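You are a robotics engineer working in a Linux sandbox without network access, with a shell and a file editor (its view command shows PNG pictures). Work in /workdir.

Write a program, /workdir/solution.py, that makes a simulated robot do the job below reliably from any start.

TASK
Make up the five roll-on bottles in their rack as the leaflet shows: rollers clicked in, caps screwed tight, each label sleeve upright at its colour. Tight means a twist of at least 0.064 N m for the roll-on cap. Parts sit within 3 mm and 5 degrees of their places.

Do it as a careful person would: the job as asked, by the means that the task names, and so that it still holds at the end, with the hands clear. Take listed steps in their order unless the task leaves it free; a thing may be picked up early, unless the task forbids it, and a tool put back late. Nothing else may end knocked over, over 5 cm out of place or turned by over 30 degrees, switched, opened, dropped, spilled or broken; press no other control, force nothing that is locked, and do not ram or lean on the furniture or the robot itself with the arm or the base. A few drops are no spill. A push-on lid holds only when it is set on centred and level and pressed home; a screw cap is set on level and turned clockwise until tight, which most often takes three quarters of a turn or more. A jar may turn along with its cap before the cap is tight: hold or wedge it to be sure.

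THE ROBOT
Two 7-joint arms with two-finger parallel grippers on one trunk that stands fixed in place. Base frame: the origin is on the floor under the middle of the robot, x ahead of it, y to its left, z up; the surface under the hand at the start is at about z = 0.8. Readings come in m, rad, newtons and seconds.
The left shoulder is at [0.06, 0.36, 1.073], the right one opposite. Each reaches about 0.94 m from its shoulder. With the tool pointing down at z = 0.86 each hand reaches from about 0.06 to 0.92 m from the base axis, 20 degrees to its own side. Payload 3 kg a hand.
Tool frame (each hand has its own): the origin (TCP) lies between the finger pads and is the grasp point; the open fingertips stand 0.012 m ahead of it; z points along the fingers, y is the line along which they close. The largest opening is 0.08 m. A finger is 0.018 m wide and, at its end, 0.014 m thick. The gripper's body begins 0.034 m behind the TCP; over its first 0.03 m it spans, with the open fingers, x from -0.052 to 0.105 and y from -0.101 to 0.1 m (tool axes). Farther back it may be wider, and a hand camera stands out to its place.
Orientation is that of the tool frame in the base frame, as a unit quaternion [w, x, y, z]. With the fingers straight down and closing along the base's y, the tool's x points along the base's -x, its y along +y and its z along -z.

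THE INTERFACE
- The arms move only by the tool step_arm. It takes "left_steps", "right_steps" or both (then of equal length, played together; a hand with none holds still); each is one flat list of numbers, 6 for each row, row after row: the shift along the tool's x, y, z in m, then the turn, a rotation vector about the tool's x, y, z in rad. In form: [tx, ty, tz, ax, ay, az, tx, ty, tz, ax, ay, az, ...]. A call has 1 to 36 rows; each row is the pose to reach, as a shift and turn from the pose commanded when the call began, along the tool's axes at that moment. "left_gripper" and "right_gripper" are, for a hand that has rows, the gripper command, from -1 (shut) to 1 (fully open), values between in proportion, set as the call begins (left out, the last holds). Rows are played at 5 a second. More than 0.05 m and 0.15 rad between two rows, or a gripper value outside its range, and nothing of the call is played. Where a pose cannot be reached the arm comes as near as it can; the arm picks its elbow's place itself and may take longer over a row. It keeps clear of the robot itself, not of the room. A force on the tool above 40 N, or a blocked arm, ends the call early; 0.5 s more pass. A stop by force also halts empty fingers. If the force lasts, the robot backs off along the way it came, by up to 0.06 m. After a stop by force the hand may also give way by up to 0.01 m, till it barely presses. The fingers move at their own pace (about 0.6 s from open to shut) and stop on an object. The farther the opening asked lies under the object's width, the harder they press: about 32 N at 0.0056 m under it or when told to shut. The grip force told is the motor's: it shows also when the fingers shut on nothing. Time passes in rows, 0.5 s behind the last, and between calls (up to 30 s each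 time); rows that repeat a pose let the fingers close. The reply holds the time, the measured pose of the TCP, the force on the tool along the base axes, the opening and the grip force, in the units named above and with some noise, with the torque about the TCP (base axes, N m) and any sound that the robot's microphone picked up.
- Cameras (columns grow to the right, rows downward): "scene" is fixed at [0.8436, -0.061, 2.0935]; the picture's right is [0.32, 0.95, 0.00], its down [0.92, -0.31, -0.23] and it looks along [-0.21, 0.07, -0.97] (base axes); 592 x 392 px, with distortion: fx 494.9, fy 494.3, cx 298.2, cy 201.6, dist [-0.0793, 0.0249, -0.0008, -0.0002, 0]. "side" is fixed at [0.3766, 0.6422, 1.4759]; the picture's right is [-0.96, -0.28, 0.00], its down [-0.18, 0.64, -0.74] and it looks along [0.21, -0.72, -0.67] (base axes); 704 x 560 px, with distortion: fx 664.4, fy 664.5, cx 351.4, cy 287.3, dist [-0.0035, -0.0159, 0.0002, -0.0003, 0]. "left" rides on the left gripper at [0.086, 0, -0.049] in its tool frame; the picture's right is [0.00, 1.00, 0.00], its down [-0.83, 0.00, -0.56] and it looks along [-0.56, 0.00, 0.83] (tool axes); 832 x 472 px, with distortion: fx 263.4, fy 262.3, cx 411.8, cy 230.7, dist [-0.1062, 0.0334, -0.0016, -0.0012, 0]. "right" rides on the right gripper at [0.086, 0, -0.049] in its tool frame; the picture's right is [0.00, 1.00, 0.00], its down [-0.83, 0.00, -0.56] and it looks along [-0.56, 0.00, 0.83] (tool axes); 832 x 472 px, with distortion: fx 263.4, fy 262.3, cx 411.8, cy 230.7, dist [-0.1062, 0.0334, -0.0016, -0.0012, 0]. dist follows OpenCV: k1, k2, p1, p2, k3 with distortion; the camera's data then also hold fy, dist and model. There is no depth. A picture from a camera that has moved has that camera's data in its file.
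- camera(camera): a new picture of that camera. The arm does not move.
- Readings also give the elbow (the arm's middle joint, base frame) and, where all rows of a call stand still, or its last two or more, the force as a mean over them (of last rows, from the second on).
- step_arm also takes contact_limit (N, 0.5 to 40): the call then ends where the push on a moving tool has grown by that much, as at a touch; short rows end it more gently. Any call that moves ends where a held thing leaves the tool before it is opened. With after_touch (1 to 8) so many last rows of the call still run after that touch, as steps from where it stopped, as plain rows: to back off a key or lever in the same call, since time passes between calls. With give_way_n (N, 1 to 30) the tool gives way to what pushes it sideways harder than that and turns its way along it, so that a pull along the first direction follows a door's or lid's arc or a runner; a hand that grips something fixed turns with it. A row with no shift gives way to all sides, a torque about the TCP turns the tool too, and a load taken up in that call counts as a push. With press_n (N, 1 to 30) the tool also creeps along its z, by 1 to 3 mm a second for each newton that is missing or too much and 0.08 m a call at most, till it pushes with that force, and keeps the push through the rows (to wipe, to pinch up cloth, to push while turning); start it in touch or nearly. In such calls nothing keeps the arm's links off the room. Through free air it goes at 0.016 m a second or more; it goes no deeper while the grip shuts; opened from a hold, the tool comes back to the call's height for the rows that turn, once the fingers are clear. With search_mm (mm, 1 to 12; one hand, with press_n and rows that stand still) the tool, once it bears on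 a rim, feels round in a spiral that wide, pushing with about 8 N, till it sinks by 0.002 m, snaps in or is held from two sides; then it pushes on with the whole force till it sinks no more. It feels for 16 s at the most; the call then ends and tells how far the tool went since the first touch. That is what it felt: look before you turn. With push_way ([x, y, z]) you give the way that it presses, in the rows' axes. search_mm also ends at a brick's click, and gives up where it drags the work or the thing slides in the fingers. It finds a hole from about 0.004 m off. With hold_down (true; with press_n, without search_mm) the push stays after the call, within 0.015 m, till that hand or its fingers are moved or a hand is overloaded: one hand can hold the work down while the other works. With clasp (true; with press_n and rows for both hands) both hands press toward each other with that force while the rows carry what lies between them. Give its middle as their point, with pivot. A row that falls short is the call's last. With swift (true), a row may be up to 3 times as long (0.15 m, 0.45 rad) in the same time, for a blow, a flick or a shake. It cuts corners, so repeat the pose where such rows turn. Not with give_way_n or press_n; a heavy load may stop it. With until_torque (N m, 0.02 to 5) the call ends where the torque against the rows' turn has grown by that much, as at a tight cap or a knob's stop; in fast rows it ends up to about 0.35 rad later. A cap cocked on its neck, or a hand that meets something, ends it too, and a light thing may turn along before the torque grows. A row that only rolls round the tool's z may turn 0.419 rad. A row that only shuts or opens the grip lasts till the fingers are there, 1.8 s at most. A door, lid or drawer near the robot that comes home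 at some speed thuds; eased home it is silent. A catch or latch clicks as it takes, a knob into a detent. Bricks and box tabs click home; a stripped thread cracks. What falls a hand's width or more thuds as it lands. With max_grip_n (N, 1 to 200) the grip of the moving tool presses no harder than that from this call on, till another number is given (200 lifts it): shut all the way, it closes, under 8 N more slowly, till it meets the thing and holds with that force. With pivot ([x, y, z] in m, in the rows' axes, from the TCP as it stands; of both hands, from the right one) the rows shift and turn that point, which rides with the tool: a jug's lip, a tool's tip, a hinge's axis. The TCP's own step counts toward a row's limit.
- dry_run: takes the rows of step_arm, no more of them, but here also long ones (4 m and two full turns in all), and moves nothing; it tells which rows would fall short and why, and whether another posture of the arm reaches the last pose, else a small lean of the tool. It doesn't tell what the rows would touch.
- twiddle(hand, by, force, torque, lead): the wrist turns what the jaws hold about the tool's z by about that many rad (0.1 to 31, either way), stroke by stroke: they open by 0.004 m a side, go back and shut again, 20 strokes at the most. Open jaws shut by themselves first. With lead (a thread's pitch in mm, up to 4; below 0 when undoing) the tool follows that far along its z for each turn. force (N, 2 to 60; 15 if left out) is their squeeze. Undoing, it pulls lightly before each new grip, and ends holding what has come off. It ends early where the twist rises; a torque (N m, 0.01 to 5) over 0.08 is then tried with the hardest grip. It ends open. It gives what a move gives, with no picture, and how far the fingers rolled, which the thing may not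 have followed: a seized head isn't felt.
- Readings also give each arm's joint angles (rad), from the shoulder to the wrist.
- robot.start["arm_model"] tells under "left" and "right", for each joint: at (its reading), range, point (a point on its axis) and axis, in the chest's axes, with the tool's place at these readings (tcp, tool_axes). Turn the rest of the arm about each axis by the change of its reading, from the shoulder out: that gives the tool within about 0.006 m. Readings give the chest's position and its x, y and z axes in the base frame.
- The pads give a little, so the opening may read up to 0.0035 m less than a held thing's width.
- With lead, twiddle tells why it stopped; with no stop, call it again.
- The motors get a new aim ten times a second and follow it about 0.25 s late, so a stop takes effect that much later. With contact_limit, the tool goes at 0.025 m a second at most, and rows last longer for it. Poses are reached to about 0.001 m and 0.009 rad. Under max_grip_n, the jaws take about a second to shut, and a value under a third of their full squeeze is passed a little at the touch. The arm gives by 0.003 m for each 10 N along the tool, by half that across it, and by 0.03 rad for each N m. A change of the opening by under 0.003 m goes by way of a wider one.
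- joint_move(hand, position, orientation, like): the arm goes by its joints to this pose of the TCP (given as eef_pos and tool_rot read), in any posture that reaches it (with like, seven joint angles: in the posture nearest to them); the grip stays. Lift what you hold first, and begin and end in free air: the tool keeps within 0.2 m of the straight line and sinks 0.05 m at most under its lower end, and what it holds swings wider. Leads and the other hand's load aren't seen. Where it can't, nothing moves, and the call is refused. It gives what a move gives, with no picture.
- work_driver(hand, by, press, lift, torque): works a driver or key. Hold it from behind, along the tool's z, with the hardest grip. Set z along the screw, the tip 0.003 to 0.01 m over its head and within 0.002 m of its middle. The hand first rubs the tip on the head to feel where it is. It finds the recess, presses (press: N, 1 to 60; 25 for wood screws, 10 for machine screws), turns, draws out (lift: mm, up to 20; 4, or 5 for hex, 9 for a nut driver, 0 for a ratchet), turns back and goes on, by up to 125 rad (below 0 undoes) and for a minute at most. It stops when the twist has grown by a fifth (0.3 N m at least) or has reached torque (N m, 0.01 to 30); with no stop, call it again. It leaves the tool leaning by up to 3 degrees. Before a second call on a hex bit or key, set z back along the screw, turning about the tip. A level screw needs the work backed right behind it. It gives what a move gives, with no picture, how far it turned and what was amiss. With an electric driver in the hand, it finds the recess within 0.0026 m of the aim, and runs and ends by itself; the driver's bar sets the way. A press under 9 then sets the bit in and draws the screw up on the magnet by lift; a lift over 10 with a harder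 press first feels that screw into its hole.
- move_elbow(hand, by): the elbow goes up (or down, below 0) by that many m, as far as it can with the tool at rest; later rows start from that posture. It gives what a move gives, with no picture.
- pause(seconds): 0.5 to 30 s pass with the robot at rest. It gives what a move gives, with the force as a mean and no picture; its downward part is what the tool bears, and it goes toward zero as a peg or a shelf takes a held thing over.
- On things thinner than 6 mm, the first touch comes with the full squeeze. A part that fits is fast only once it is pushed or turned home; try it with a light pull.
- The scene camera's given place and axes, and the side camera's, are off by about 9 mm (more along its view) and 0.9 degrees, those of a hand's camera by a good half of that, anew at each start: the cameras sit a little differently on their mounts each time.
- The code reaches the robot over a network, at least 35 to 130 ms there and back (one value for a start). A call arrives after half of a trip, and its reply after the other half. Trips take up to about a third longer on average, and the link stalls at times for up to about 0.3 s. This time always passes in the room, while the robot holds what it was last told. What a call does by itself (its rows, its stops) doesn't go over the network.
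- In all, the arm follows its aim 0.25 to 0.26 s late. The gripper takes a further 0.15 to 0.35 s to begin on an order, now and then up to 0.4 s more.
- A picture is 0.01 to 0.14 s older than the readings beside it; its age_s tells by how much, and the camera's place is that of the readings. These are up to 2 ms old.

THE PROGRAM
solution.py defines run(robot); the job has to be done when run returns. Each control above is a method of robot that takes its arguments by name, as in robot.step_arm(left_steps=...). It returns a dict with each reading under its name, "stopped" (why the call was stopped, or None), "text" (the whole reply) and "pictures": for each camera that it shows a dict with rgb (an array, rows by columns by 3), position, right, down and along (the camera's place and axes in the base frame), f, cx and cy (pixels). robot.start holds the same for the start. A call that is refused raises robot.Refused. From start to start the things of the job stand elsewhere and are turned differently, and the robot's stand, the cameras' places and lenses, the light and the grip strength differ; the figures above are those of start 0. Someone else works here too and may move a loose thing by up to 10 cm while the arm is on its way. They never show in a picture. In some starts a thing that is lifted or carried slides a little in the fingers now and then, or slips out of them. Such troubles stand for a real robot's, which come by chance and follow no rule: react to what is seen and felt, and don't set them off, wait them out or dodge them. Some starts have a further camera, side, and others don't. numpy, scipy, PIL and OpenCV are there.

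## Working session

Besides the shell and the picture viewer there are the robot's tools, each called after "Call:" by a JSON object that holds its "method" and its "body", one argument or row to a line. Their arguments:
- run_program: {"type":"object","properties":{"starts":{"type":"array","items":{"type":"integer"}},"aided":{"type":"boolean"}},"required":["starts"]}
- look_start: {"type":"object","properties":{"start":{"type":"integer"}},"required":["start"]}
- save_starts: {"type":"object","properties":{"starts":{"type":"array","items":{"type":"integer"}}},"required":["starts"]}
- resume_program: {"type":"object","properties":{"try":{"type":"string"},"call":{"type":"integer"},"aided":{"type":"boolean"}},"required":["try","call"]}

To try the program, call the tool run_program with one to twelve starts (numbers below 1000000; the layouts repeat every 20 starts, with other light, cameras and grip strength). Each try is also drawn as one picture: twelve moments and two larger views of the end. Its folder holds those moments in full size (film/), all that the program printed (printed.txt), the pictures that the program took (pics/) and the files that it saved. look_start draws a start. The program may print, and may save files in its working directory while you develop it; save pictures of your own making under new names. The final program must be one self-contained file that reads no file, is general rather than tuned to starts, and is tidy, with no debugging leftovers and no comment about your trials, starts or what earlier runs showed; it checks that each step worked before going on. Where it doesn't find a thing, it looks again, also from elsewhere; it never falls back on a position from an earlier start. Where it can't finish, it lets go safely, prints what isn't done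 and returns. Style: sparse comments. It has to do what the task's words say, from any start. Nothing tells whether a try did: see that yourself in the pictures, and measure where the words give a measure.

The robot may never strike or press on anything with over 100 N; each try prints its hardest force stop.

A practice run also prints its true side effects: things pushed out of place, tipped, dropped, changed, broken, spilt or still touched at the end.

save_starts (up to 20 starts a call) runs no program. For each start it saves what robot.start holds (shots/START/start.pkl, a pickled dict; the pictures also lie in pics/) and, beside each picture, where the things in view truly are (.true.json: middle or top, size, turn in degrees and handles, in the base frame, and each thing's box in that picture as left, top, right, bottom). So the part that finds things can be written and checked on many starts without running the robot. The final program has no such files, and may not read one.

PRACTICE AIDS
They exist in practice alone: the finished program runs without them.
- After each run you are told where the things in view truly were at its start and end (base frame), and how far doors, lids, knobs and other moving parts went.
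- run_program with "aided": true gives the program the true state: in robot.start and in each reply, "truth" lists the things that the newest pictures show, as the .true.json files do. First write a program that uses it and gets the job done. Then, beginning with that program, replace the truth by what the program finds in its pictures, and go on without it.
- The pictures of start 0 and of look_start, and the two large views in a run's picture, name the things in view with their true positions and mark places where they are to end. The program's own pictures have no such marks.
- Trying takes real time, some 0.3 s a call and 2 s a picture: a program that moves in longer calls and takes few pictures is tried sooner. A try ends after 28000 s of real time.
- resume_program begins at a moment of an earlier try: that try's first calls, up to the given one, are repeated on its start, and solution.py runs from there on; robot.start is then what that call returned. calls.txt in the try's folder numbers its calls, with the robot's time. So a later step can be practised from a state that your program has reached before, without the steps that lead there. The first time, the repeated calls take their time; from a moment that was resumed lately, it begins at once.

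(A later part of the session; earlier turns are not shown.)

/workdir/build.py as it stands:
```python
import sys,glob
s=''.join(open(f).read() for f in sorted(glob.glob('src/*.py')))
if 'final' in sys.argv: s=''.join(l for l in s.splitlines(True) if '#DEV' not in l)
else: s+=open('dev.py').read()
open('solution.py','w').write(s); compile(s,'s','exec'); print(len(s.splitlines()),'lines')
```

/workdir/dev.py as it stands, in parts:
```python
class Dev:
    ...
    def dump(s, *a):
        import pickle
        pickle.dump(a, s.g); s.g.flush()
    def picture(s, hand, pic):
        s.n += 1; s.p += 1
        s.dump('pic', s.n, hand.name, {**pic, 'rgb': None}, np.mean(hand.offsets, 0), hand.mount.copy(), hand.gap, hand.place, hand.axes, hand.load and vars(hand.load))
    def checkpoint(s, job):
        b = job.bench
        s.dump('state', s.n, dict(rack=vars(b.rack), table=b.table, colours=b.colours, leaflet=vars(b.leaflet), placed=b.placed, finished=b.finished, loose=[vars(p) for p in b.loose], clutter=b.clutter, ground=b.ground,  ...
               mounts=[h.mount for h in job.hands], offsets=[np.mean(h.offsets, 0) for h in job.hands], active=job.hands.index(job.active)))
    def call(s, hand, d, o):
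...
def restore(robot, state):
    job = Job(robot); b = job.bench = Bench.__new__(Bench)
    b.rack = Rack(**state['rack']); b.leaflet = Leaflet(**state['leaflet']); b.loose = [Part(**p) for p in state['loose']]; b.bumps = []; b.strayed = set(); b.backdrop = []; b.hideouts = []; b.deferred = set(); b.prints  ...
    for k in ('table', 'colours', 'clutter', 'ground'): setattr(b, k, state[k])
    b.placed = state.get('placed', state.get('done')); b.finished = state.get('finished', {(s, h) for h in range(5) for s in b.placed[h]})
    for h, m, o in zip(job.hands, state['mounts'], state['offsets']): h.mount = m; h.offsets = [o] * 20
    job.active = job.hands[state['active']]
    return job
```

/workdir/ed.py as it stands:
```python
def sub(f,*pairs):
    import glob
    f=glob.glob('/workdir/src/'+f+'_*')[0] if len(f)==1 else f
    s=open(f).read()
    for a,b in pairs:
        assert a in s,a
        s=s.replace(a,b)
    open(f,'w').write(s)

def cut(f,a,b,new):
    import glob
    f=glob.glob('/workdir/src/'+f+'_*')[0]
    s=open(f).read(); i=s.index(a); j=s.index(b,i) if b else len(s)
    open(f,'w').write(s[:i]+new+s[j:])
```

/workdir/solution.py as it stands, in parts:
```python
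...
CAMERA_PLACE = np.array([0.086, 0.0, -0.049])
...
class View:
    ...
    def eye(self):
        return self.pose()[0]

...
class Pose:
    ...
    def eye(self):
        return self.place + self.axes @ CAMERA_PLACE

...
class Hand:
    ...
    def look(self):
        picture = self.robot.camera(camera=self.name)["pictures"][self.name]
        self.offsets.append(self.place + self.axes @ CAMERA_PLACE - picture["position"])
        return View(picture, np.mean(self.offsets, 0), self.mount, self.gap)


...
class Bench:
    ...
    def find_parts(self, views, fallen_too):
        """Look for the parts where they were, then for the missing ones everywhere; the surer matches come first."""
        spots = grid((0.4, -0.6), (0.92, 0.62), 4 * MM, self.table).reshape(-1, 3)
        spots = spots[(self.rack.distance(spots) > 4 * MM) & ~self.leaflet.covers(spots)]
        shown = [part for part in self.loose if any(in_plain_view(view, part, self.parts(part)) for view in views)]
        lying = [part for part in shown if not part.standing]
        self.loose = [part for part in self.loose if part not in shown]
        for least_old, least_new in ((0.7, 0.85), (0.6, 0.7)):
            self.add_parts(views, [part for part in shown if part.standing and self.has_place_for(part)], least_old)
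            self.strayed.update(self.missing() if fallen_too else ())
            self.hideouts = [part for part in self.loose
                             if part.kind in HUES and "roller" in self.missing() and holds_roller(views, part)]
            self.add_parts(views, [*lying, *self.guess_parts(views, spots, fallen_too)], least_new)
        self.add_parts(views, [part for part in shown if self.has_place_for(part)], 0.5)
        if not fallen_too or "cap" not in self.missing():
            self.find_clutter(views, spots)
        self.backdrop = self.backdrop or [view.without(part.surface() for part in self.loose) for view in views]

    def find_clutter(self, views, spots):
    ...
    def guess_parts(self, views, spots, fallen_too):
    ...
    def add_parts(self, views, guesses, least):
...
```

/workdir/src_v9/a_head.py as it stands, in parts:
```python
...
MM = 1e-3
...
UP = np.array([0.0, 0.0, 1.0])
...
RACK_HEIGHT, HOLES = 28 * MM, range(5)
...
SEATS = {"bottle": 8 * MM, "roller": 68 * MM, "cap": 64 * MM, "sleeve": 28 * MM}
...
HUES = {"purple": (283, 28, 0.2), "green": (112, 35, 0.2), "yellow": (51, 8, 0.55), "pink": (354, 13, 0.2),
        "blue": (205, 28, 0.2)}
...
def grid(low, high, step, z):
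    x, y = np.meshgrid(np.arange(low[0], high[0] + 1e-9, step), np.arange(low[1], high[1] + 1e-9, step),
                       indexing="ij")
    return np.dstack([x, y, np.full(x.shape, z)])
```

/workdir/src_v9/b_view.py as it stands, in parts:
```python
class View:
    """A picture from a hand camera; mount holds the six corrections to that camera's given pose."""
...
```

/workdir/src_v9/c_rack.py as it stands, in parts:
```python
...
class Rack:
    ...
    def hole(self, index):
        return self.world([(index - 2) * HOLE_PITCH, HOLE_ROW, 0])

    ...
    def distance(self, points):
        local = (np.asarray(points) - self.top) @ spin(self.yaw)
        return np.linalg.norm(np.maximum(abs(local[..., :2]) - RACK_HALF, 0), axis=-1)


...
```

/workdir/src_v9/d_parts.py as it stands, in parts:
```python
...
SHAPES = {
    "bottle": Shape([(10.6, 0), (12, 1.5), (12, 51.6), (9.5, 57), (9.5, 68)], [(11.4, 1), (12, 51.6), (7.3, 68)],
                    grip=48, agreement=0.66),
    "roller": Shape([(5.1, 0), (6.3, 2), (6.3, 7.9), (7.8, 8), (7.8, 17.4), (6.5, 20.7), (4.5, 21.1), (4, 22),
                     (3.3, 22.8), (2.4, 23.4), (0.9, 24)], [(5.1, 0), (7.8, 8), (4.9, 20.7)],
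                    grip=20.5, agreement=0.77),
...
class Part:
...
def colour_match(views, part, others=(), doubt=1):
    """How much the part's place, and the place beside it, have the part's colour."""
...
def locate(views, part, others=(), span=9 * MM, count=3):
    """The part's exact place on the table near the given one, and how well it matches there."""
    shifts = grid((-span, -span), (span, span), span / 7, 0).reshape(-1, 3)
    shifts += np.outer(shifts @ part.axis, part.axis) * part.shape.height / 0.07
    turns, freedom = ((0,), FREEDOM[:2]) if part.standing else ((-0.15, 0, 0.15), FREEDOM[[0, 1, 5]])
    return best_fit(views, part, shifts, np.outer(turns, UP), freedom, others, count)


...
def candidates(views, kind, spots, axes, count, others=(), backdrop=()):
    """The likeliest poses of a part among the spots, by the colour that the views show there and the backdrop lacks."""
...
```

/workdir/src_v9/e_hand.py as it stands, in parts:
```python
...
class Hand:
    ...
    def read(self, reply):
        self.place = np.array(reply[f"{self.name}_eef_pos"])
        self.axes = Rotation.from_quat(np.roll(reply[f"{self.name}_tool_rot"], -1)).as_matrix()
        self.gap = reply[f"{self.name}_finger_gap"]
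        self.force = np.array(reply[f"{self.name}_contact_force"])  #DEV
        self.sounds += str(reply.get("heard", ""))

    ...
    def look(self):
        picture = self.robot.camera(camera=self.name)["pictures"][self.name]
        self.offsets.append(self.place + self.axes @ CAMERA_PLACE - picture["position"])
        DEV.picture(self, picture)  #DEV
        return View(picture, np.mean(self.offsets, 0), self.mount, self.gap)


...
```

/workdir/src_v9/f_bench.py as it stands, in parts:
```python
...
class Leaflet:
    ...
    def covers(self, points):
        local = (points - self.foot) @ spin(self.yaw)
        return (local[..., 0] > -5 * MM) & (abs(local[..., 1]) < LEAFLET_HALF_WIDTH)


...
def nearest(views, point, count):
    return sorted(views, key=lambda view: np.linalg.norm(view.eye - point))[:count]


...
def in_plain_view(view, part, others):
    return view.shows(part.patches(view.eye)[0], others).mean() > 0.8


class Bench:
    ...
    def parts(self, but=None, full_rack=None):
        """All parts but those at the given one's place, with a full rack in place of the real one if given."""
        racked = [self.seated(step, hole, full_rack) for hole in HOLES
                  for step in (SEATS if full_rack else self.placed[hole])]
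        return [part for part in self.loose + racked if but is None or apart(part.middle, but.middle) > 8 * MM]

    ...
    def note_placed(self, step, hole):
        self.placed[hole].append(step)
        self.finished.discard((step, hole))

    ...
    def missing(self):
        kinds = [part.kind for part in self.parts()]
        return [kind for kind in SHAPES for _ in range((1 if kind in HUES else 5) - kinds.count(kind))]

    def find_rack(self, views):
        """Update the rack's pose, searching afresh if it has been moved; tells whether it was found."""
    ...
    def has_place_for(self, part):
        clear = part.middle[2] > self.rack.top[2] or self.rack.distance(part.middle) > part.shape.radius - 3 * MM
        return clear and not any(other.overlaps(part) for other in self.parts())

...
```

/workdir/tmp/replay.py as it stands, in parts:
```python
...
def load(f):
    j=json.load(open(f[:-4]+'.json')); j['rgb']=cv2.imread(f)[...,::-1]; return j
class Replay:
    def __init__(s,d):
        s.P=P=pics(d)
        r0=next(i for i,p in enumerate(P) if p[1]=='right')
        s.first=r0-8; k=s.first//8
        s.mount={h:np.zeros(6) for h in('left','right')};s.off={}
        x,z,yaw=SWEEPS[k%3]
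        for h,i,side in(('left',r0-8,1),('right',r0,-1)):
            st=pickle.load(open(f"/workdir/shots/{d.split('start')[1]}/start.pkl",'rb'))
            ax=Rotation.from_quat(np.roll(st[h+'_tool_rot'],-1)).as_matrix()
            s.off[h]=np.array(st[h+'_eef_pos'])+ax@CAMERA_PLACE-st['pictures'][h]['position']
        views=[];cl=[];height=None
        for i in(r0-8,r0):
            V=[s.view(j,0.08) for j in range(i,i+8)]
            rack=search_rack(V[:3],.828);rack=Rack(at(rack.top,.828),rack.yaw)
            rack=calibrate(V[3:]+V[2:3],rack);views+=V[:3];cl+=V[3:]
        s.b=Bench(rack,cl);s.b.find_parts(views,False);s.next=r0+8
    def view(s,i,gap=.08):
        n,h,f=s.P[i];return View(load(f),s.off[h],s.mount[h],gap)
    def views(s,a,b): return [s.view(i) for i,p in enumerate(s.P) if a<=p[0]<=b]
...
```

View /workdir/tmp/sheet.png

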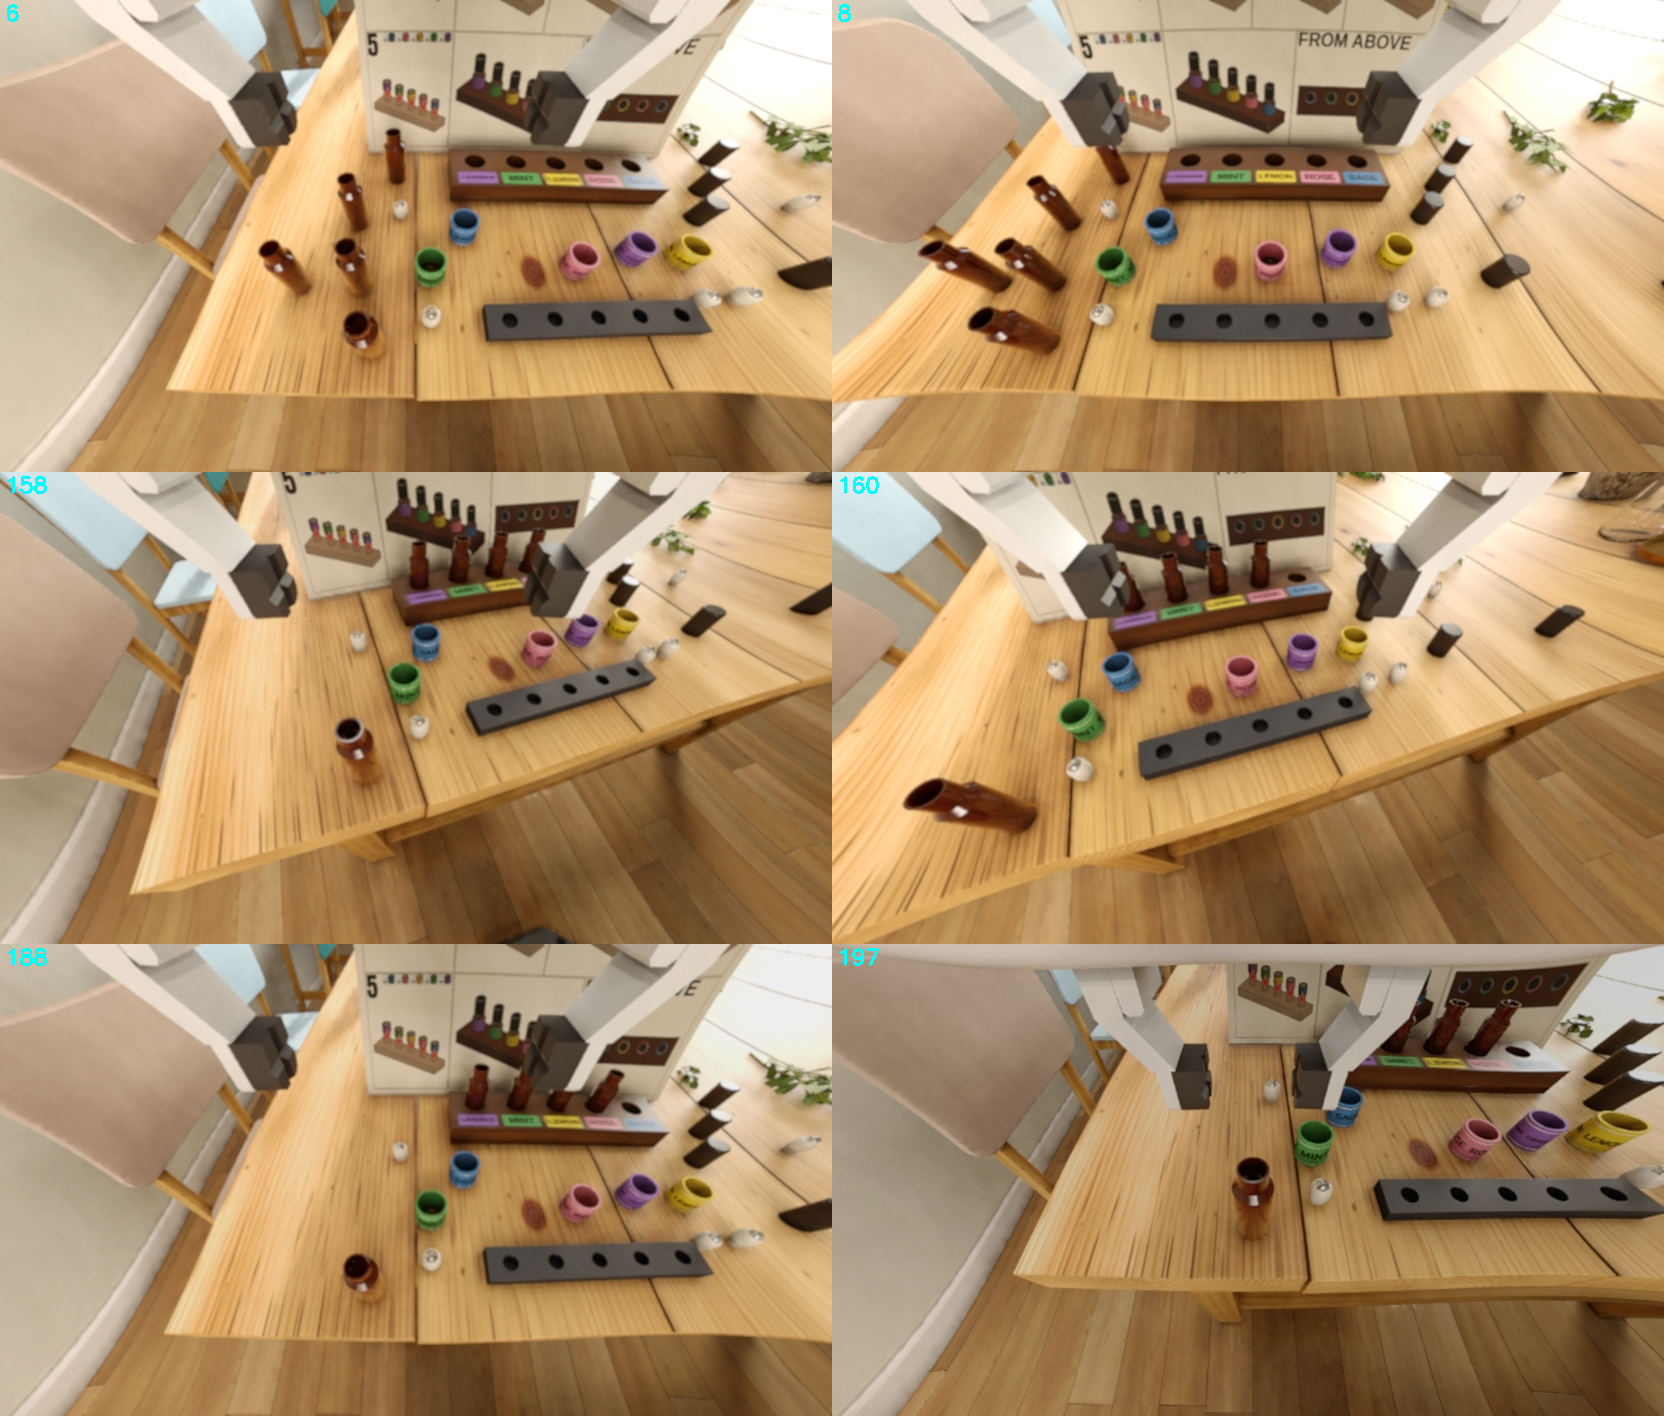

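```bash
cd /workdir && cat > tmp/q.py <<'E'
exec(open('/workdir/tmp/replay.py').read())
R=Replay('039_start227');b=R.b
pickle.dump((R.mount,R.off),open('/workdir/tmp/m227.pkl','wb'))
T=Part('bottle',np.array([.540,.246,.8]))
spots = grid((0.4, -0.6), (0.92, 0.62), 4 * MM, b.table).reshape(-1, 3)
spots = spots[(b.rack.distance(spots) > 4 * MM) & ~b.leaflet.covers(spots)]
for name,V in(('first',R.views(3,8)+R.views(29,34)),('second',R.views(50,68)),('third',R.views(156,172)),('fourth',R.views(176,192))):
    if name=='third':
        b.loose=[p for p in b.loose if p.kind!='bottle']
        for h in sorted(HOLES,key=lambda h:-b.rack.hole(h)[1])[:4]: b.note_placed('bottle',h)
    f,m=locate(nearest(V,T.foot,4),T,b.parts(),count=1)
    print(name,'at truth',(f.foot*1e3).round(),round(m,2),'colour all',np.round(colour_match(V,T,b.parts()),2),'near',np.round(colour_match(nearest(V,T.foot,4),T,b.parts()),2))
    for c in candidates(V,'bottle',spots,[UP],10,b.parts()):
        i,o=colour_match(V,c,b.parts());f,m=locate(nearest(V,c.foot,4),c,b.parts(),count=1)
        print('   ',(c.foot*1e3).round(),'score %.2f'%(i-.8*o),'views',sum(in_plain_view(v,c,b.parts()) for v in V),'->',(f.foot*1e3).round(),round(m,2))
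E
time python - < tmp/q.py
```

```text
first at truth [540. 246. 800.] 0.69 colour all [0.81 0.12] near [0.81 0.12]
    [668. 268. 800.] score 0.81 views 2 -> [672. 273. 800.] 0.0
    [540. 248. 800.] score 0.73 views 3 -> [540. 246. 800.] 0.7
    [740. 228. 800.] score 0.72 views 2 -> [744. 234. 800.] 0.0
    [592. 316. 800.] score 0.70 views 2 -> [596. 321. 800.] 0.0
    [592. 256. 800.] score 0.60 views 3 -> [597. 262. 800.] 0.0
    [536. 224. 800.] score 0.34 views 4 -> [537. 233. 800.] 0.4
    [580. 272. 800.] score 0.34 views 3 -> [589. 266. 800.] 0.47
    [ 584. -340.  800.] score 0.33 views 3 -> [ 587. -349.  800.] 0.0
    [724. 212. 800.] score 0.33 views 4 -> [729. 217. 800.] 0.42
    [656. 252. 800.] score 0.33 views 4 -> [664. 260. 800.] 0.46
second at truth [540. 247. 800.] 0.64 colour all [0.85 0.06] near [0.85 0.06]
    [540. 248. 800.] score 0.84 views 2 -> [540. 247. 800.] 0.65
    [668. 268. 800.] score 0.75 views 4 -> [672. 273. 800.] 0.0
    [596. 252. 800.] score 0.70 views 3 -> [597. 261. 800.] 0.0
    [740. 228. 800.] score 0.68 views 3 -> [744. 234. 800.] 0.0
    [596. 304. 800.] score 0.55 views 0 -> [596. 312. 800.] 0.45
    [532. 268. 800.] score 0.52 views 2 -> [537. 259. 800.] 0.52
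    [608.  92. 800.] score 0.51 views 5 -> [607.  87. 800.] 0.37
    [616.  48. 800.] score 0.45 views 0 -> [614.  49. 800.] 0.49
    [544. 228. 800.] score 0.44 views 2 -> [543. 235. 800.] 0.47
    [588.  20. 800.] score 0.41 views 4 -> [598.  29. 800.] 0.21
third at truth [540. 246. 800.] 0.7 colour all [0.88 0.02] near [0.84 0.03]
    [540. 248. 800.] score 0.84 views 4 -> [540. 246. 800.] 0.7
    [ 484. -512.  800.] score 0.61 views 1 -> [ 477. -507.  800.] 0.33
    [424. 296. 800.] score 0.61 views 1 -> [428. 298. 800.] 0.18
    [ 480. -488.  800.] score 0.57 views 1 -> [ 484. -497.  800.] 0.47
    [ 424. -300.  800.] score 0.56 views 1 -> [ 415. -309.  800.] 0.0
    [ 480. -532.  800.] score 0.55 views 0 -> [ 477. -528.  800.] 0.36
    [536. 228. 800.] score 0.44 views 4 -> [531. 234. 800.] 0.39
    [ 416. -280.  800.] score 0.43 views 1 -> [ 421. -287.  800.] 0.19
    [ 460. -464.  800.] score 0.40 views 1 -> [ 466. -469.  800.] 0.26
    [ 492. -556.  800.] score 0.40 views 0 -> [ 484. -548.  800.] 0.0
fourth at truth [540. 246. 800.] 0.73 colour all [0.82 0.09] near [0.79 0.09]
    [540. 248. 800.] score 0.78 views 3 -> [540. 246. 800.] 0.73
    [544. 268. 800.] score 0.36 views 3 -> [543. 259. 800.] 0.33
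    [604.  92. 800.] score 0.35 views 7 -> [606.  91. 800.] 0.39
    [ 584. -340.  800.] score 0.34 views 3 -> [ 586. -347.  800.] 0.02
    [540. 228. 800.] score 0.34 views 4 -> [544. 237. 800.] 0.47
    [ 780. -208.  800.] score 0.31 views 5 -> [ 785. -217.  800.] 0.3
    [700. 148. 800.] score 0.31 views 7 -> [699. 143. 800.] 0.29
    [ 488. -468.  800.] score 0.30 views 1 -> [ 487. -470.  800.] 0.44
    [ 484. -244.  800.] score 0.28 views 3 -> [ 487. -234.  800.] 0.26
    [468.  40. 800.] score 0.28 views 3 -> [464.  47. 800.] 0.17
real	0m37.160s
user	0m37.954s
sys	0m0.832s
```

```bash
cd /workdir && python - <<'E'
s=open('tmp/replay.py').read()
s=s.replace("n,h,f=s.P[i];return View(load(f),s.off[h],s.mount[h],gap)","""n,h,f=s.P[i];p=load(f);a=s.off[h]@s.al[h];a=a+.0003 if abs(a)>.002 else 0
        return View(p,s.off[h]+a*(np.array(p['along'])-s.al[h]),s.mount[h],gap)""").replace(";s.off={}",";s.off={};s.al={}").replace("-st['pictures'][h]['position']\n","-st['pictures'][h]['position'];s.al[h]=np.array(st['pictures'][h]['along'])\n").replace("s.next=r0+8","s.next=r0+8;s.V0=views")
open('tmp/replay.py','w').write(s)
E
ls shots
```

```text
0
1
10
11
12
13
14
15
16
17
18
19
2
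220
224
227
229
233
235
237
239
3
4
5
6
7
8
9
```

Call:
{"method": "save_starts", "body": {
  "starts": [221,222,223,225,226,228,230,231,232,234,236,238]
}}

```text
shots/221: start.pkl, pics/000_scene.true.json, pics/000_right.true.json, pics/000_left.true.json, pics/000_side.true.json
shots/222: start.pkl, pics/000_scene.true.json, pics/000_right.true.json, pics/000_left.true.json, pics/000_side.true.json
shots/223: start.pkl, pics/000_scene.true.json, pics/000_right.true.json, pics/000_left.true.json, pics/000_side.true.json
shots/225: start.pkl, pics/000_scene.true.json, pics/000_right.true.json, pics/000_left.true.json, pics/000_side.true.json
shots/226: start.pkl, pics/000_scene.true.json, pics/000_right.true.json, pics/000_left.true.json, pics/000_side.true.json
shots/228: start.pkl, pics/000_scene.true.json, pics/000_right.true.json, pics/000_left.true.json, pics/000_side.true.json
shots/230: start.pkl, pics/000_scene.true.json, pics/000_right.true.json, pics/000_left.true.json, pics/000_side.true.json
shots/231: start.pkl, pics/000_scene.true.json, pics/000_right.true.json, pics/000_left.true.json, pics/000_side.true.json
shots/232: start.pkl, pics/000_scene.true.json, pics/000_right.true.json, pics/000_left.true.json, pics/000_side.true.json
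shots/234: start.pkl, pics/000_scene.true.json, pics/000_right.true.json, pics/000_left.true.json, pics/000_side.true.json
shots/236: start.pkl, pics/000_scene.true.json, pics/000_right.true.json, pics/000_left.true.json, pics/000_side.true.json
shots/238: start.pkl, pics/000_scene.true.json, pics/000_right.true.json, pics/000_left.true.json, pics/000_side.true.json
```

```bash
cd /workdir && cat > tmp/q.py <<'E'
exec(open('/workdir/tmp/replay.py').read())
cv2.setNumThreads(1)
rows=[]
for s in map(int,sys.argv[2:]):
    R=Replay(('039' if s<232 else '040')+f'_start{s}');b=R.b
    spots = grid((0.4, -0.6), (0.92, 0.62), 4 * MM, b.table).reshape(-1, 3)
    def stat(V,c,tag):
        o=b.parts(c) if tag=='T' else b.parts()
        N=nearest(V,c.foot,4);f,m=locate(N,c,o,count=1)
        if tag!='T' and not b.has_place_for(f): return
        f,m=locate(N,f,o,3*MM,1);i,e=colour_match(N,f,o);ia,ea=colour_match(V,f,o,8)
        rows.append((s,tag,f.kind,(f.foot[:2]*1e3).round().astype(int).tolist(),round(m,2),round(i-.8*e,2),round(ia-.8*ea,2),sum(in_plain_view(v,f,o) for v in V)))
    for p in b.loose: stat(R.V0,p,'T')
    print(s,b.missing(),flush=True)
    for tag,V in(('F',R.V0),('E',[R.view(i) for i in range(len(R.P)-8,len(R.P))])):
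        if tag=='E':
            b.loose=[];b.placed=[list(SEATS) for _ in HOLES];b.find_rack(V)
        sp=spots[(b.rack.distance(spots) > 4 * MM) & ~b.leaflet.covers(spots)]
        for kind in SHAPES:
            for c in candidates(V,kind,sp,[UP],3 if kind in HUES else 10 if tag=='F' else 6,b.parts()):
                if b.has_place_for(c): stat(V,c,tag)
pickle.dump(rows,open(f'/workdir/tmp/st{sys.argv[1]}.pkl','wb'))
E
export OMP_NUM_THREADS=1 OPENBLAS_NUM_THREADS=1; time (python - 0 $(seq 220 229) < tmp/q.py > tmp/o1.txt 2>&1 & python - 1 $(seq 230 239) < tmp/q.py > tmp/o2.txt 2>&1; wait); cat tmp/o1.txt tmp/o2.txt | tr '\n' ' '
python - <<'E'
import pickle,numpy as np
R=pickle.load(open('/workdir/tmp/st0.pkl','rb'))+pickle.load(open('/workdir/tmp/st1.pkl','rb'))
f=lambda r:print(*[('%.2f'%x if isinstance(x,(float,np.floating)) else x) for x in r])
T=sorted([r for r in R if r[1]=='T'],key=lambda r:r[4]);print('\ntrue');[f(r) for r in T[:14]]
print('true colour pct',np.percentile([r[5] for r in T],[0,1,5,25,50]))
F=sorted([r for r in R if r[1]!='T'],key=lambda r:-r[4]);print('false',len(F));[f(r) for r in F[:28]]
E
```

```text
Still running in the background as job /tmp/bash_jobs.1000/62d8c8a70491 (pid 19850).
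```

```bash
cat /tmp/bash_jobs.1000/62d8c8a70491/stdout
```

```text
220 ['roller'] 221 [] 222 [] 223 [] 224 ['yellow'] 225 [] 226 [] 227 ['bottle'] 228 [] 229 [] 230 [] 231 [] 232 [] 233 [] 234 [] 235 ['roller'] 236 [] 237 ['roller'] 238 [] 239 [] 
true
233 T roller [758, -117] 0.71 0.91 0.78 5
239 T roller [755, 257] 0.71 0.79 0.62 4
235 T roller [677, -280] 0.74 0.91 0.80 3
222 T bottle [607, 228] 0.75 0.82 0.74 4
235 T cap [558, -214] 0.76 0.95 0.78 2
239 T bottle [650, 338] 0.76 0.71 0.60 2
228 T bottle [583, 294] 0.77 0.71 0.63 3
228 T roller [753, 177] 0.77 0.81 0.67 5
223 T yellow [718, -21] 0.78 0.96 0.88 6
224 T purple [679, 50] 0.78 0.98 0.91 6
224 T pink [683, 100] 0.78 0.97 0.90 5
222 T bottle [583, 280] 0.79 0.69 0.61 3
235 T bottle [705, 273] 0.79 0.75 0.65 2
220 T bottle [697, 176] 0.81 0.76 0.68 4
true colour pct [0.44 0.51 0.64 0.83 0.92]
false 822
237 F roller [782, -187] 0.83 0.79 0.44 5
220 F green [898, -596] 0.79 0.30 0.17 1
237 F bottle [523, -528] 0.73 0.45 0.34 1
230 F bottle [524, -515] 0.72 0.32 0.24 1
222 E green [896, -593] 0.71 0.31 0.18 1
229 E bottle [496, -513] 0.71 0.64 0.44 1
239 E green [787, 134] 0.71 0.57 0.17 0
230 E bottle [502, -596] 0.70 0.16 0.01 0
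239 F bottle [627, -596] 0.70 0.33 0.26 1
227 F bottle [540, 246] 0.69 0.72 0.63 3
230 E green [882, -358] 0.69 0.29 0.24 4
220 F roller [880, 513] 0.68 0.41 0.27 1
224 F yellow [709, -34] 0.68 0.93 0.86 6
224 F yellow [709, -34] 0.68 0.93 0.86 6
233 F roller [805, -183] 0.68 0.63 0.43 4
233 E roller [602, 566] 0.68 0.56 0.24 1
237 E roller [765, 148] 0.68 0.49 0.37 2
229 E bottle [495, -511] 0.67 0.66 0.45 1
231 F green [896, -493] 0.67 0.28 0.20 3
231 E green [899, -497] 0.67 0.33 0.24 2
234 F bottle [487, -593] 0.67 0.33 0.17 0
238 F bottle [525, -521] 0.66 0.46 0.35 1
238 F bottle [529, -542] 0.66 0.40 0.28 1
228 E yellow [920, -589] 0.65 0.38 0.26 1
231 E bottle [495, -591] 0.65 0.46 0.13 0
232 E green [908, -552] 0.65 0.25 0.14 1
235 F green [898, -593] 0.65 0.32 0.19 1
237 E bottle [523, -527] 0.65 0.41 0.31 1
```

```bash
cd /workdir && rm -rf src_v9_bak; python - <<'E'
import pickle,numpy as np
R=pickle.load(open('/workdir/tmp/st0.pkl','rb'))+pickle.load(open('/workdir/tmp/st1.pkl','rb'))
for r in R:
    if r[1]!='T' and r[4]>.5 and r[6]>.45: print(*[('%.2f'%x if isinstance(x,(float,np.floating)) else x) for x in r])
exec(open('ed.py').read())
sub('e',('''        self.offsets.append(self.place + self.axes @ CAMERA_PLACE - picture["position"])
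''','''        # A picture's given place is off the tool's readings by one shift in the room and one along the view.
        offset = self.place + self.axes @ CAMERA_PLACE - picture["position"]
        self.offsets.append(np.c_[np.eye(3), picture["along"], offset])
        ways, amounts = np.hsplit(np.vstack(self.offsets), [4])
        offset = ways[-3:] @ np.linalg.lstsq(ways, amounts[:, 0], rcond=None)[0]
'''),('np.mean(self.offsets, 0)','offset'),('DEV.picture(self, picture)','DEV.picture(self, picture, offset)'))
sub('dev.py',('def picture(s, hand, pic):','def picture(s, hand, pic, offset):'),('np.mean(hand.offsets, 0)','offset'),('[np.mean(h.offsets, 0) for h in job.hands]','[h.offsets[:20] for h in job.hands]'),('h.offsets = [o] * 20','h.offsets = list(o)'))
sub('f',('''        self.add_parts(views, [part for part in shown if self.has_place_for(part)], 0.5)
''','''        self.add_parts(views, [part for part in shown if self.has_place_for(part)], 0.5)
        if not fallen_too:
            self.add_parts(views, [part for part in self.guess_parts(views, spots, fallen_too)
                                   if np.subtract(*colour_match(views, part, self.parts(), doubt=8)) > 0.5], 0.57)
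'''))
E
python build.py final && python lint.py && diff tmp/final_v9.py solution.py; cp solution.py tmp/final_v10.py
cat > tmp/q.py <<'E'
exec(open('/workdir/tmp/replay.py').read())
for d in sys.argv[1:]:
    R=Replay(d);print(d,R.b.missing(),[(p.kind,(p.foot*1e3).round()) for p in R.b.loose[-2:]])
E
export SOL=/workdir/tmp/final_v10.py; (python - 039_start227 039_start220 < tmp/q.py & python - 039_start224 040_start235 < tmp/q.py; wait)
```

```text
220 F cap [564, 1] 0.57 0.91 0.73 1
221 E roller [799, 313] 0.53 0.56 0.47 4
222 F roller [808, 255] 0.51 0.62 0.46 3
224 F yellow [709, -34] 0.68 0.93 0.86 6
224 F yellow [711, -33] 0.60 0.91 0.83 6
224 F yellow [709, -34] 0.68 0.93 0.86 6
225 E bottle [606, 41] 0.51 0.67 0.57 4
226 E roller [800, 348] 0.56 0.56 0.47 4
227 F bottle [540, 246] 0.69 0.72 0.63 3
227 F roller [807, 269] 0.51 0.52 0.50 4
227 E cap [561, 137] 0.57 0.85 0.73 1
230 E bottle [656, 92] 0.52 0.59 0.48 5
230 E roller [841, -167] 0.62 0.57 0.48 5
230 E green [783, 113] 0.52 0.59 0.52 2
231 E roller [783, -89] 0.63 0.54 0.52 5
232 E bottle [606, 91] 0.51 0.61 0.50 5
233 E cap [393, -281] 0.53 0.91 0.56 0
234 F bottle [629, -603] 0.59 0.63 0.48 1
235 F cap [829, 579] 0.61 0.71 0.49 0
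238 E roller [560, -171] 0.61 0.58 0.46 2
1596 lines
unused globals {'hole', 'run', 'SLEEVE'}
unused attrs {'__init__'}
unknown attrs set()
long lines []
794,795c794,799
<         self.offsets.append(self.place + self.axes @ CAMERA_PLACE - picture["position"])
<         return View(picture, np.mean(self.offsets, 0), self.mount, self.gap)
---
>         # A picture's given place is off the tool's readings by one shift in the room and one along the view.
>         offset = self.place + self.axes @ CAMERA_PLACE - picture["position"]
>         self.offsets.append(np.c_[np.eye(3), picture["along"], offset])
>         ways, amounts = np.hsplit(np.vstack(self.offsets), [4])
>         offset = ways[-3:] @ np.linalg.lstsq(ways, amounts[:, 0], rcond=None)[0]
>         return View(picture, offset, self.mount, self.gap)
957a962,964
>         if not fallen_too:
>             self.add_parts(views, [part for part in self.guess_parts(views, spots, fallen_too)
>                                    if np.subtract(*colour_match(views, part, self.parts(), doubt=8)) > 0.5], 0.57)
039_start224 [] [('pink', array([683., 100., 800.])), ('yellow', array([709., -34., 800.]))]
040_start235 ['roller'] [('cap', array([ 558., -214.,  800.])), ('roller', array([ 677., -280.,  800.]))]
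039_start227 [] [('bottle', array([597., 262., 800.])), ('bottle', array([540., 246., 800.]))]
039_start220 ['roller'] [('cap', array([ 546., -135.,  800.])), ('bottle', array([697., 176., 800.]))]
```

```bash
cd /workdir && python - <<'E'
exec(open('ed.py').read())
sub('f',('> 0.5], 0.57)','> 0.5], 0.62)'))
E
python build.py final && python lint.py && cp solution.py tmp/final_v10.py && cp -r src src_v10
```

```text
1596 lines
unused globals {'SLEEVE', 'run', 'hole'}
unused attrs {'__init__'}
unknown attrs set()
long lines []
```

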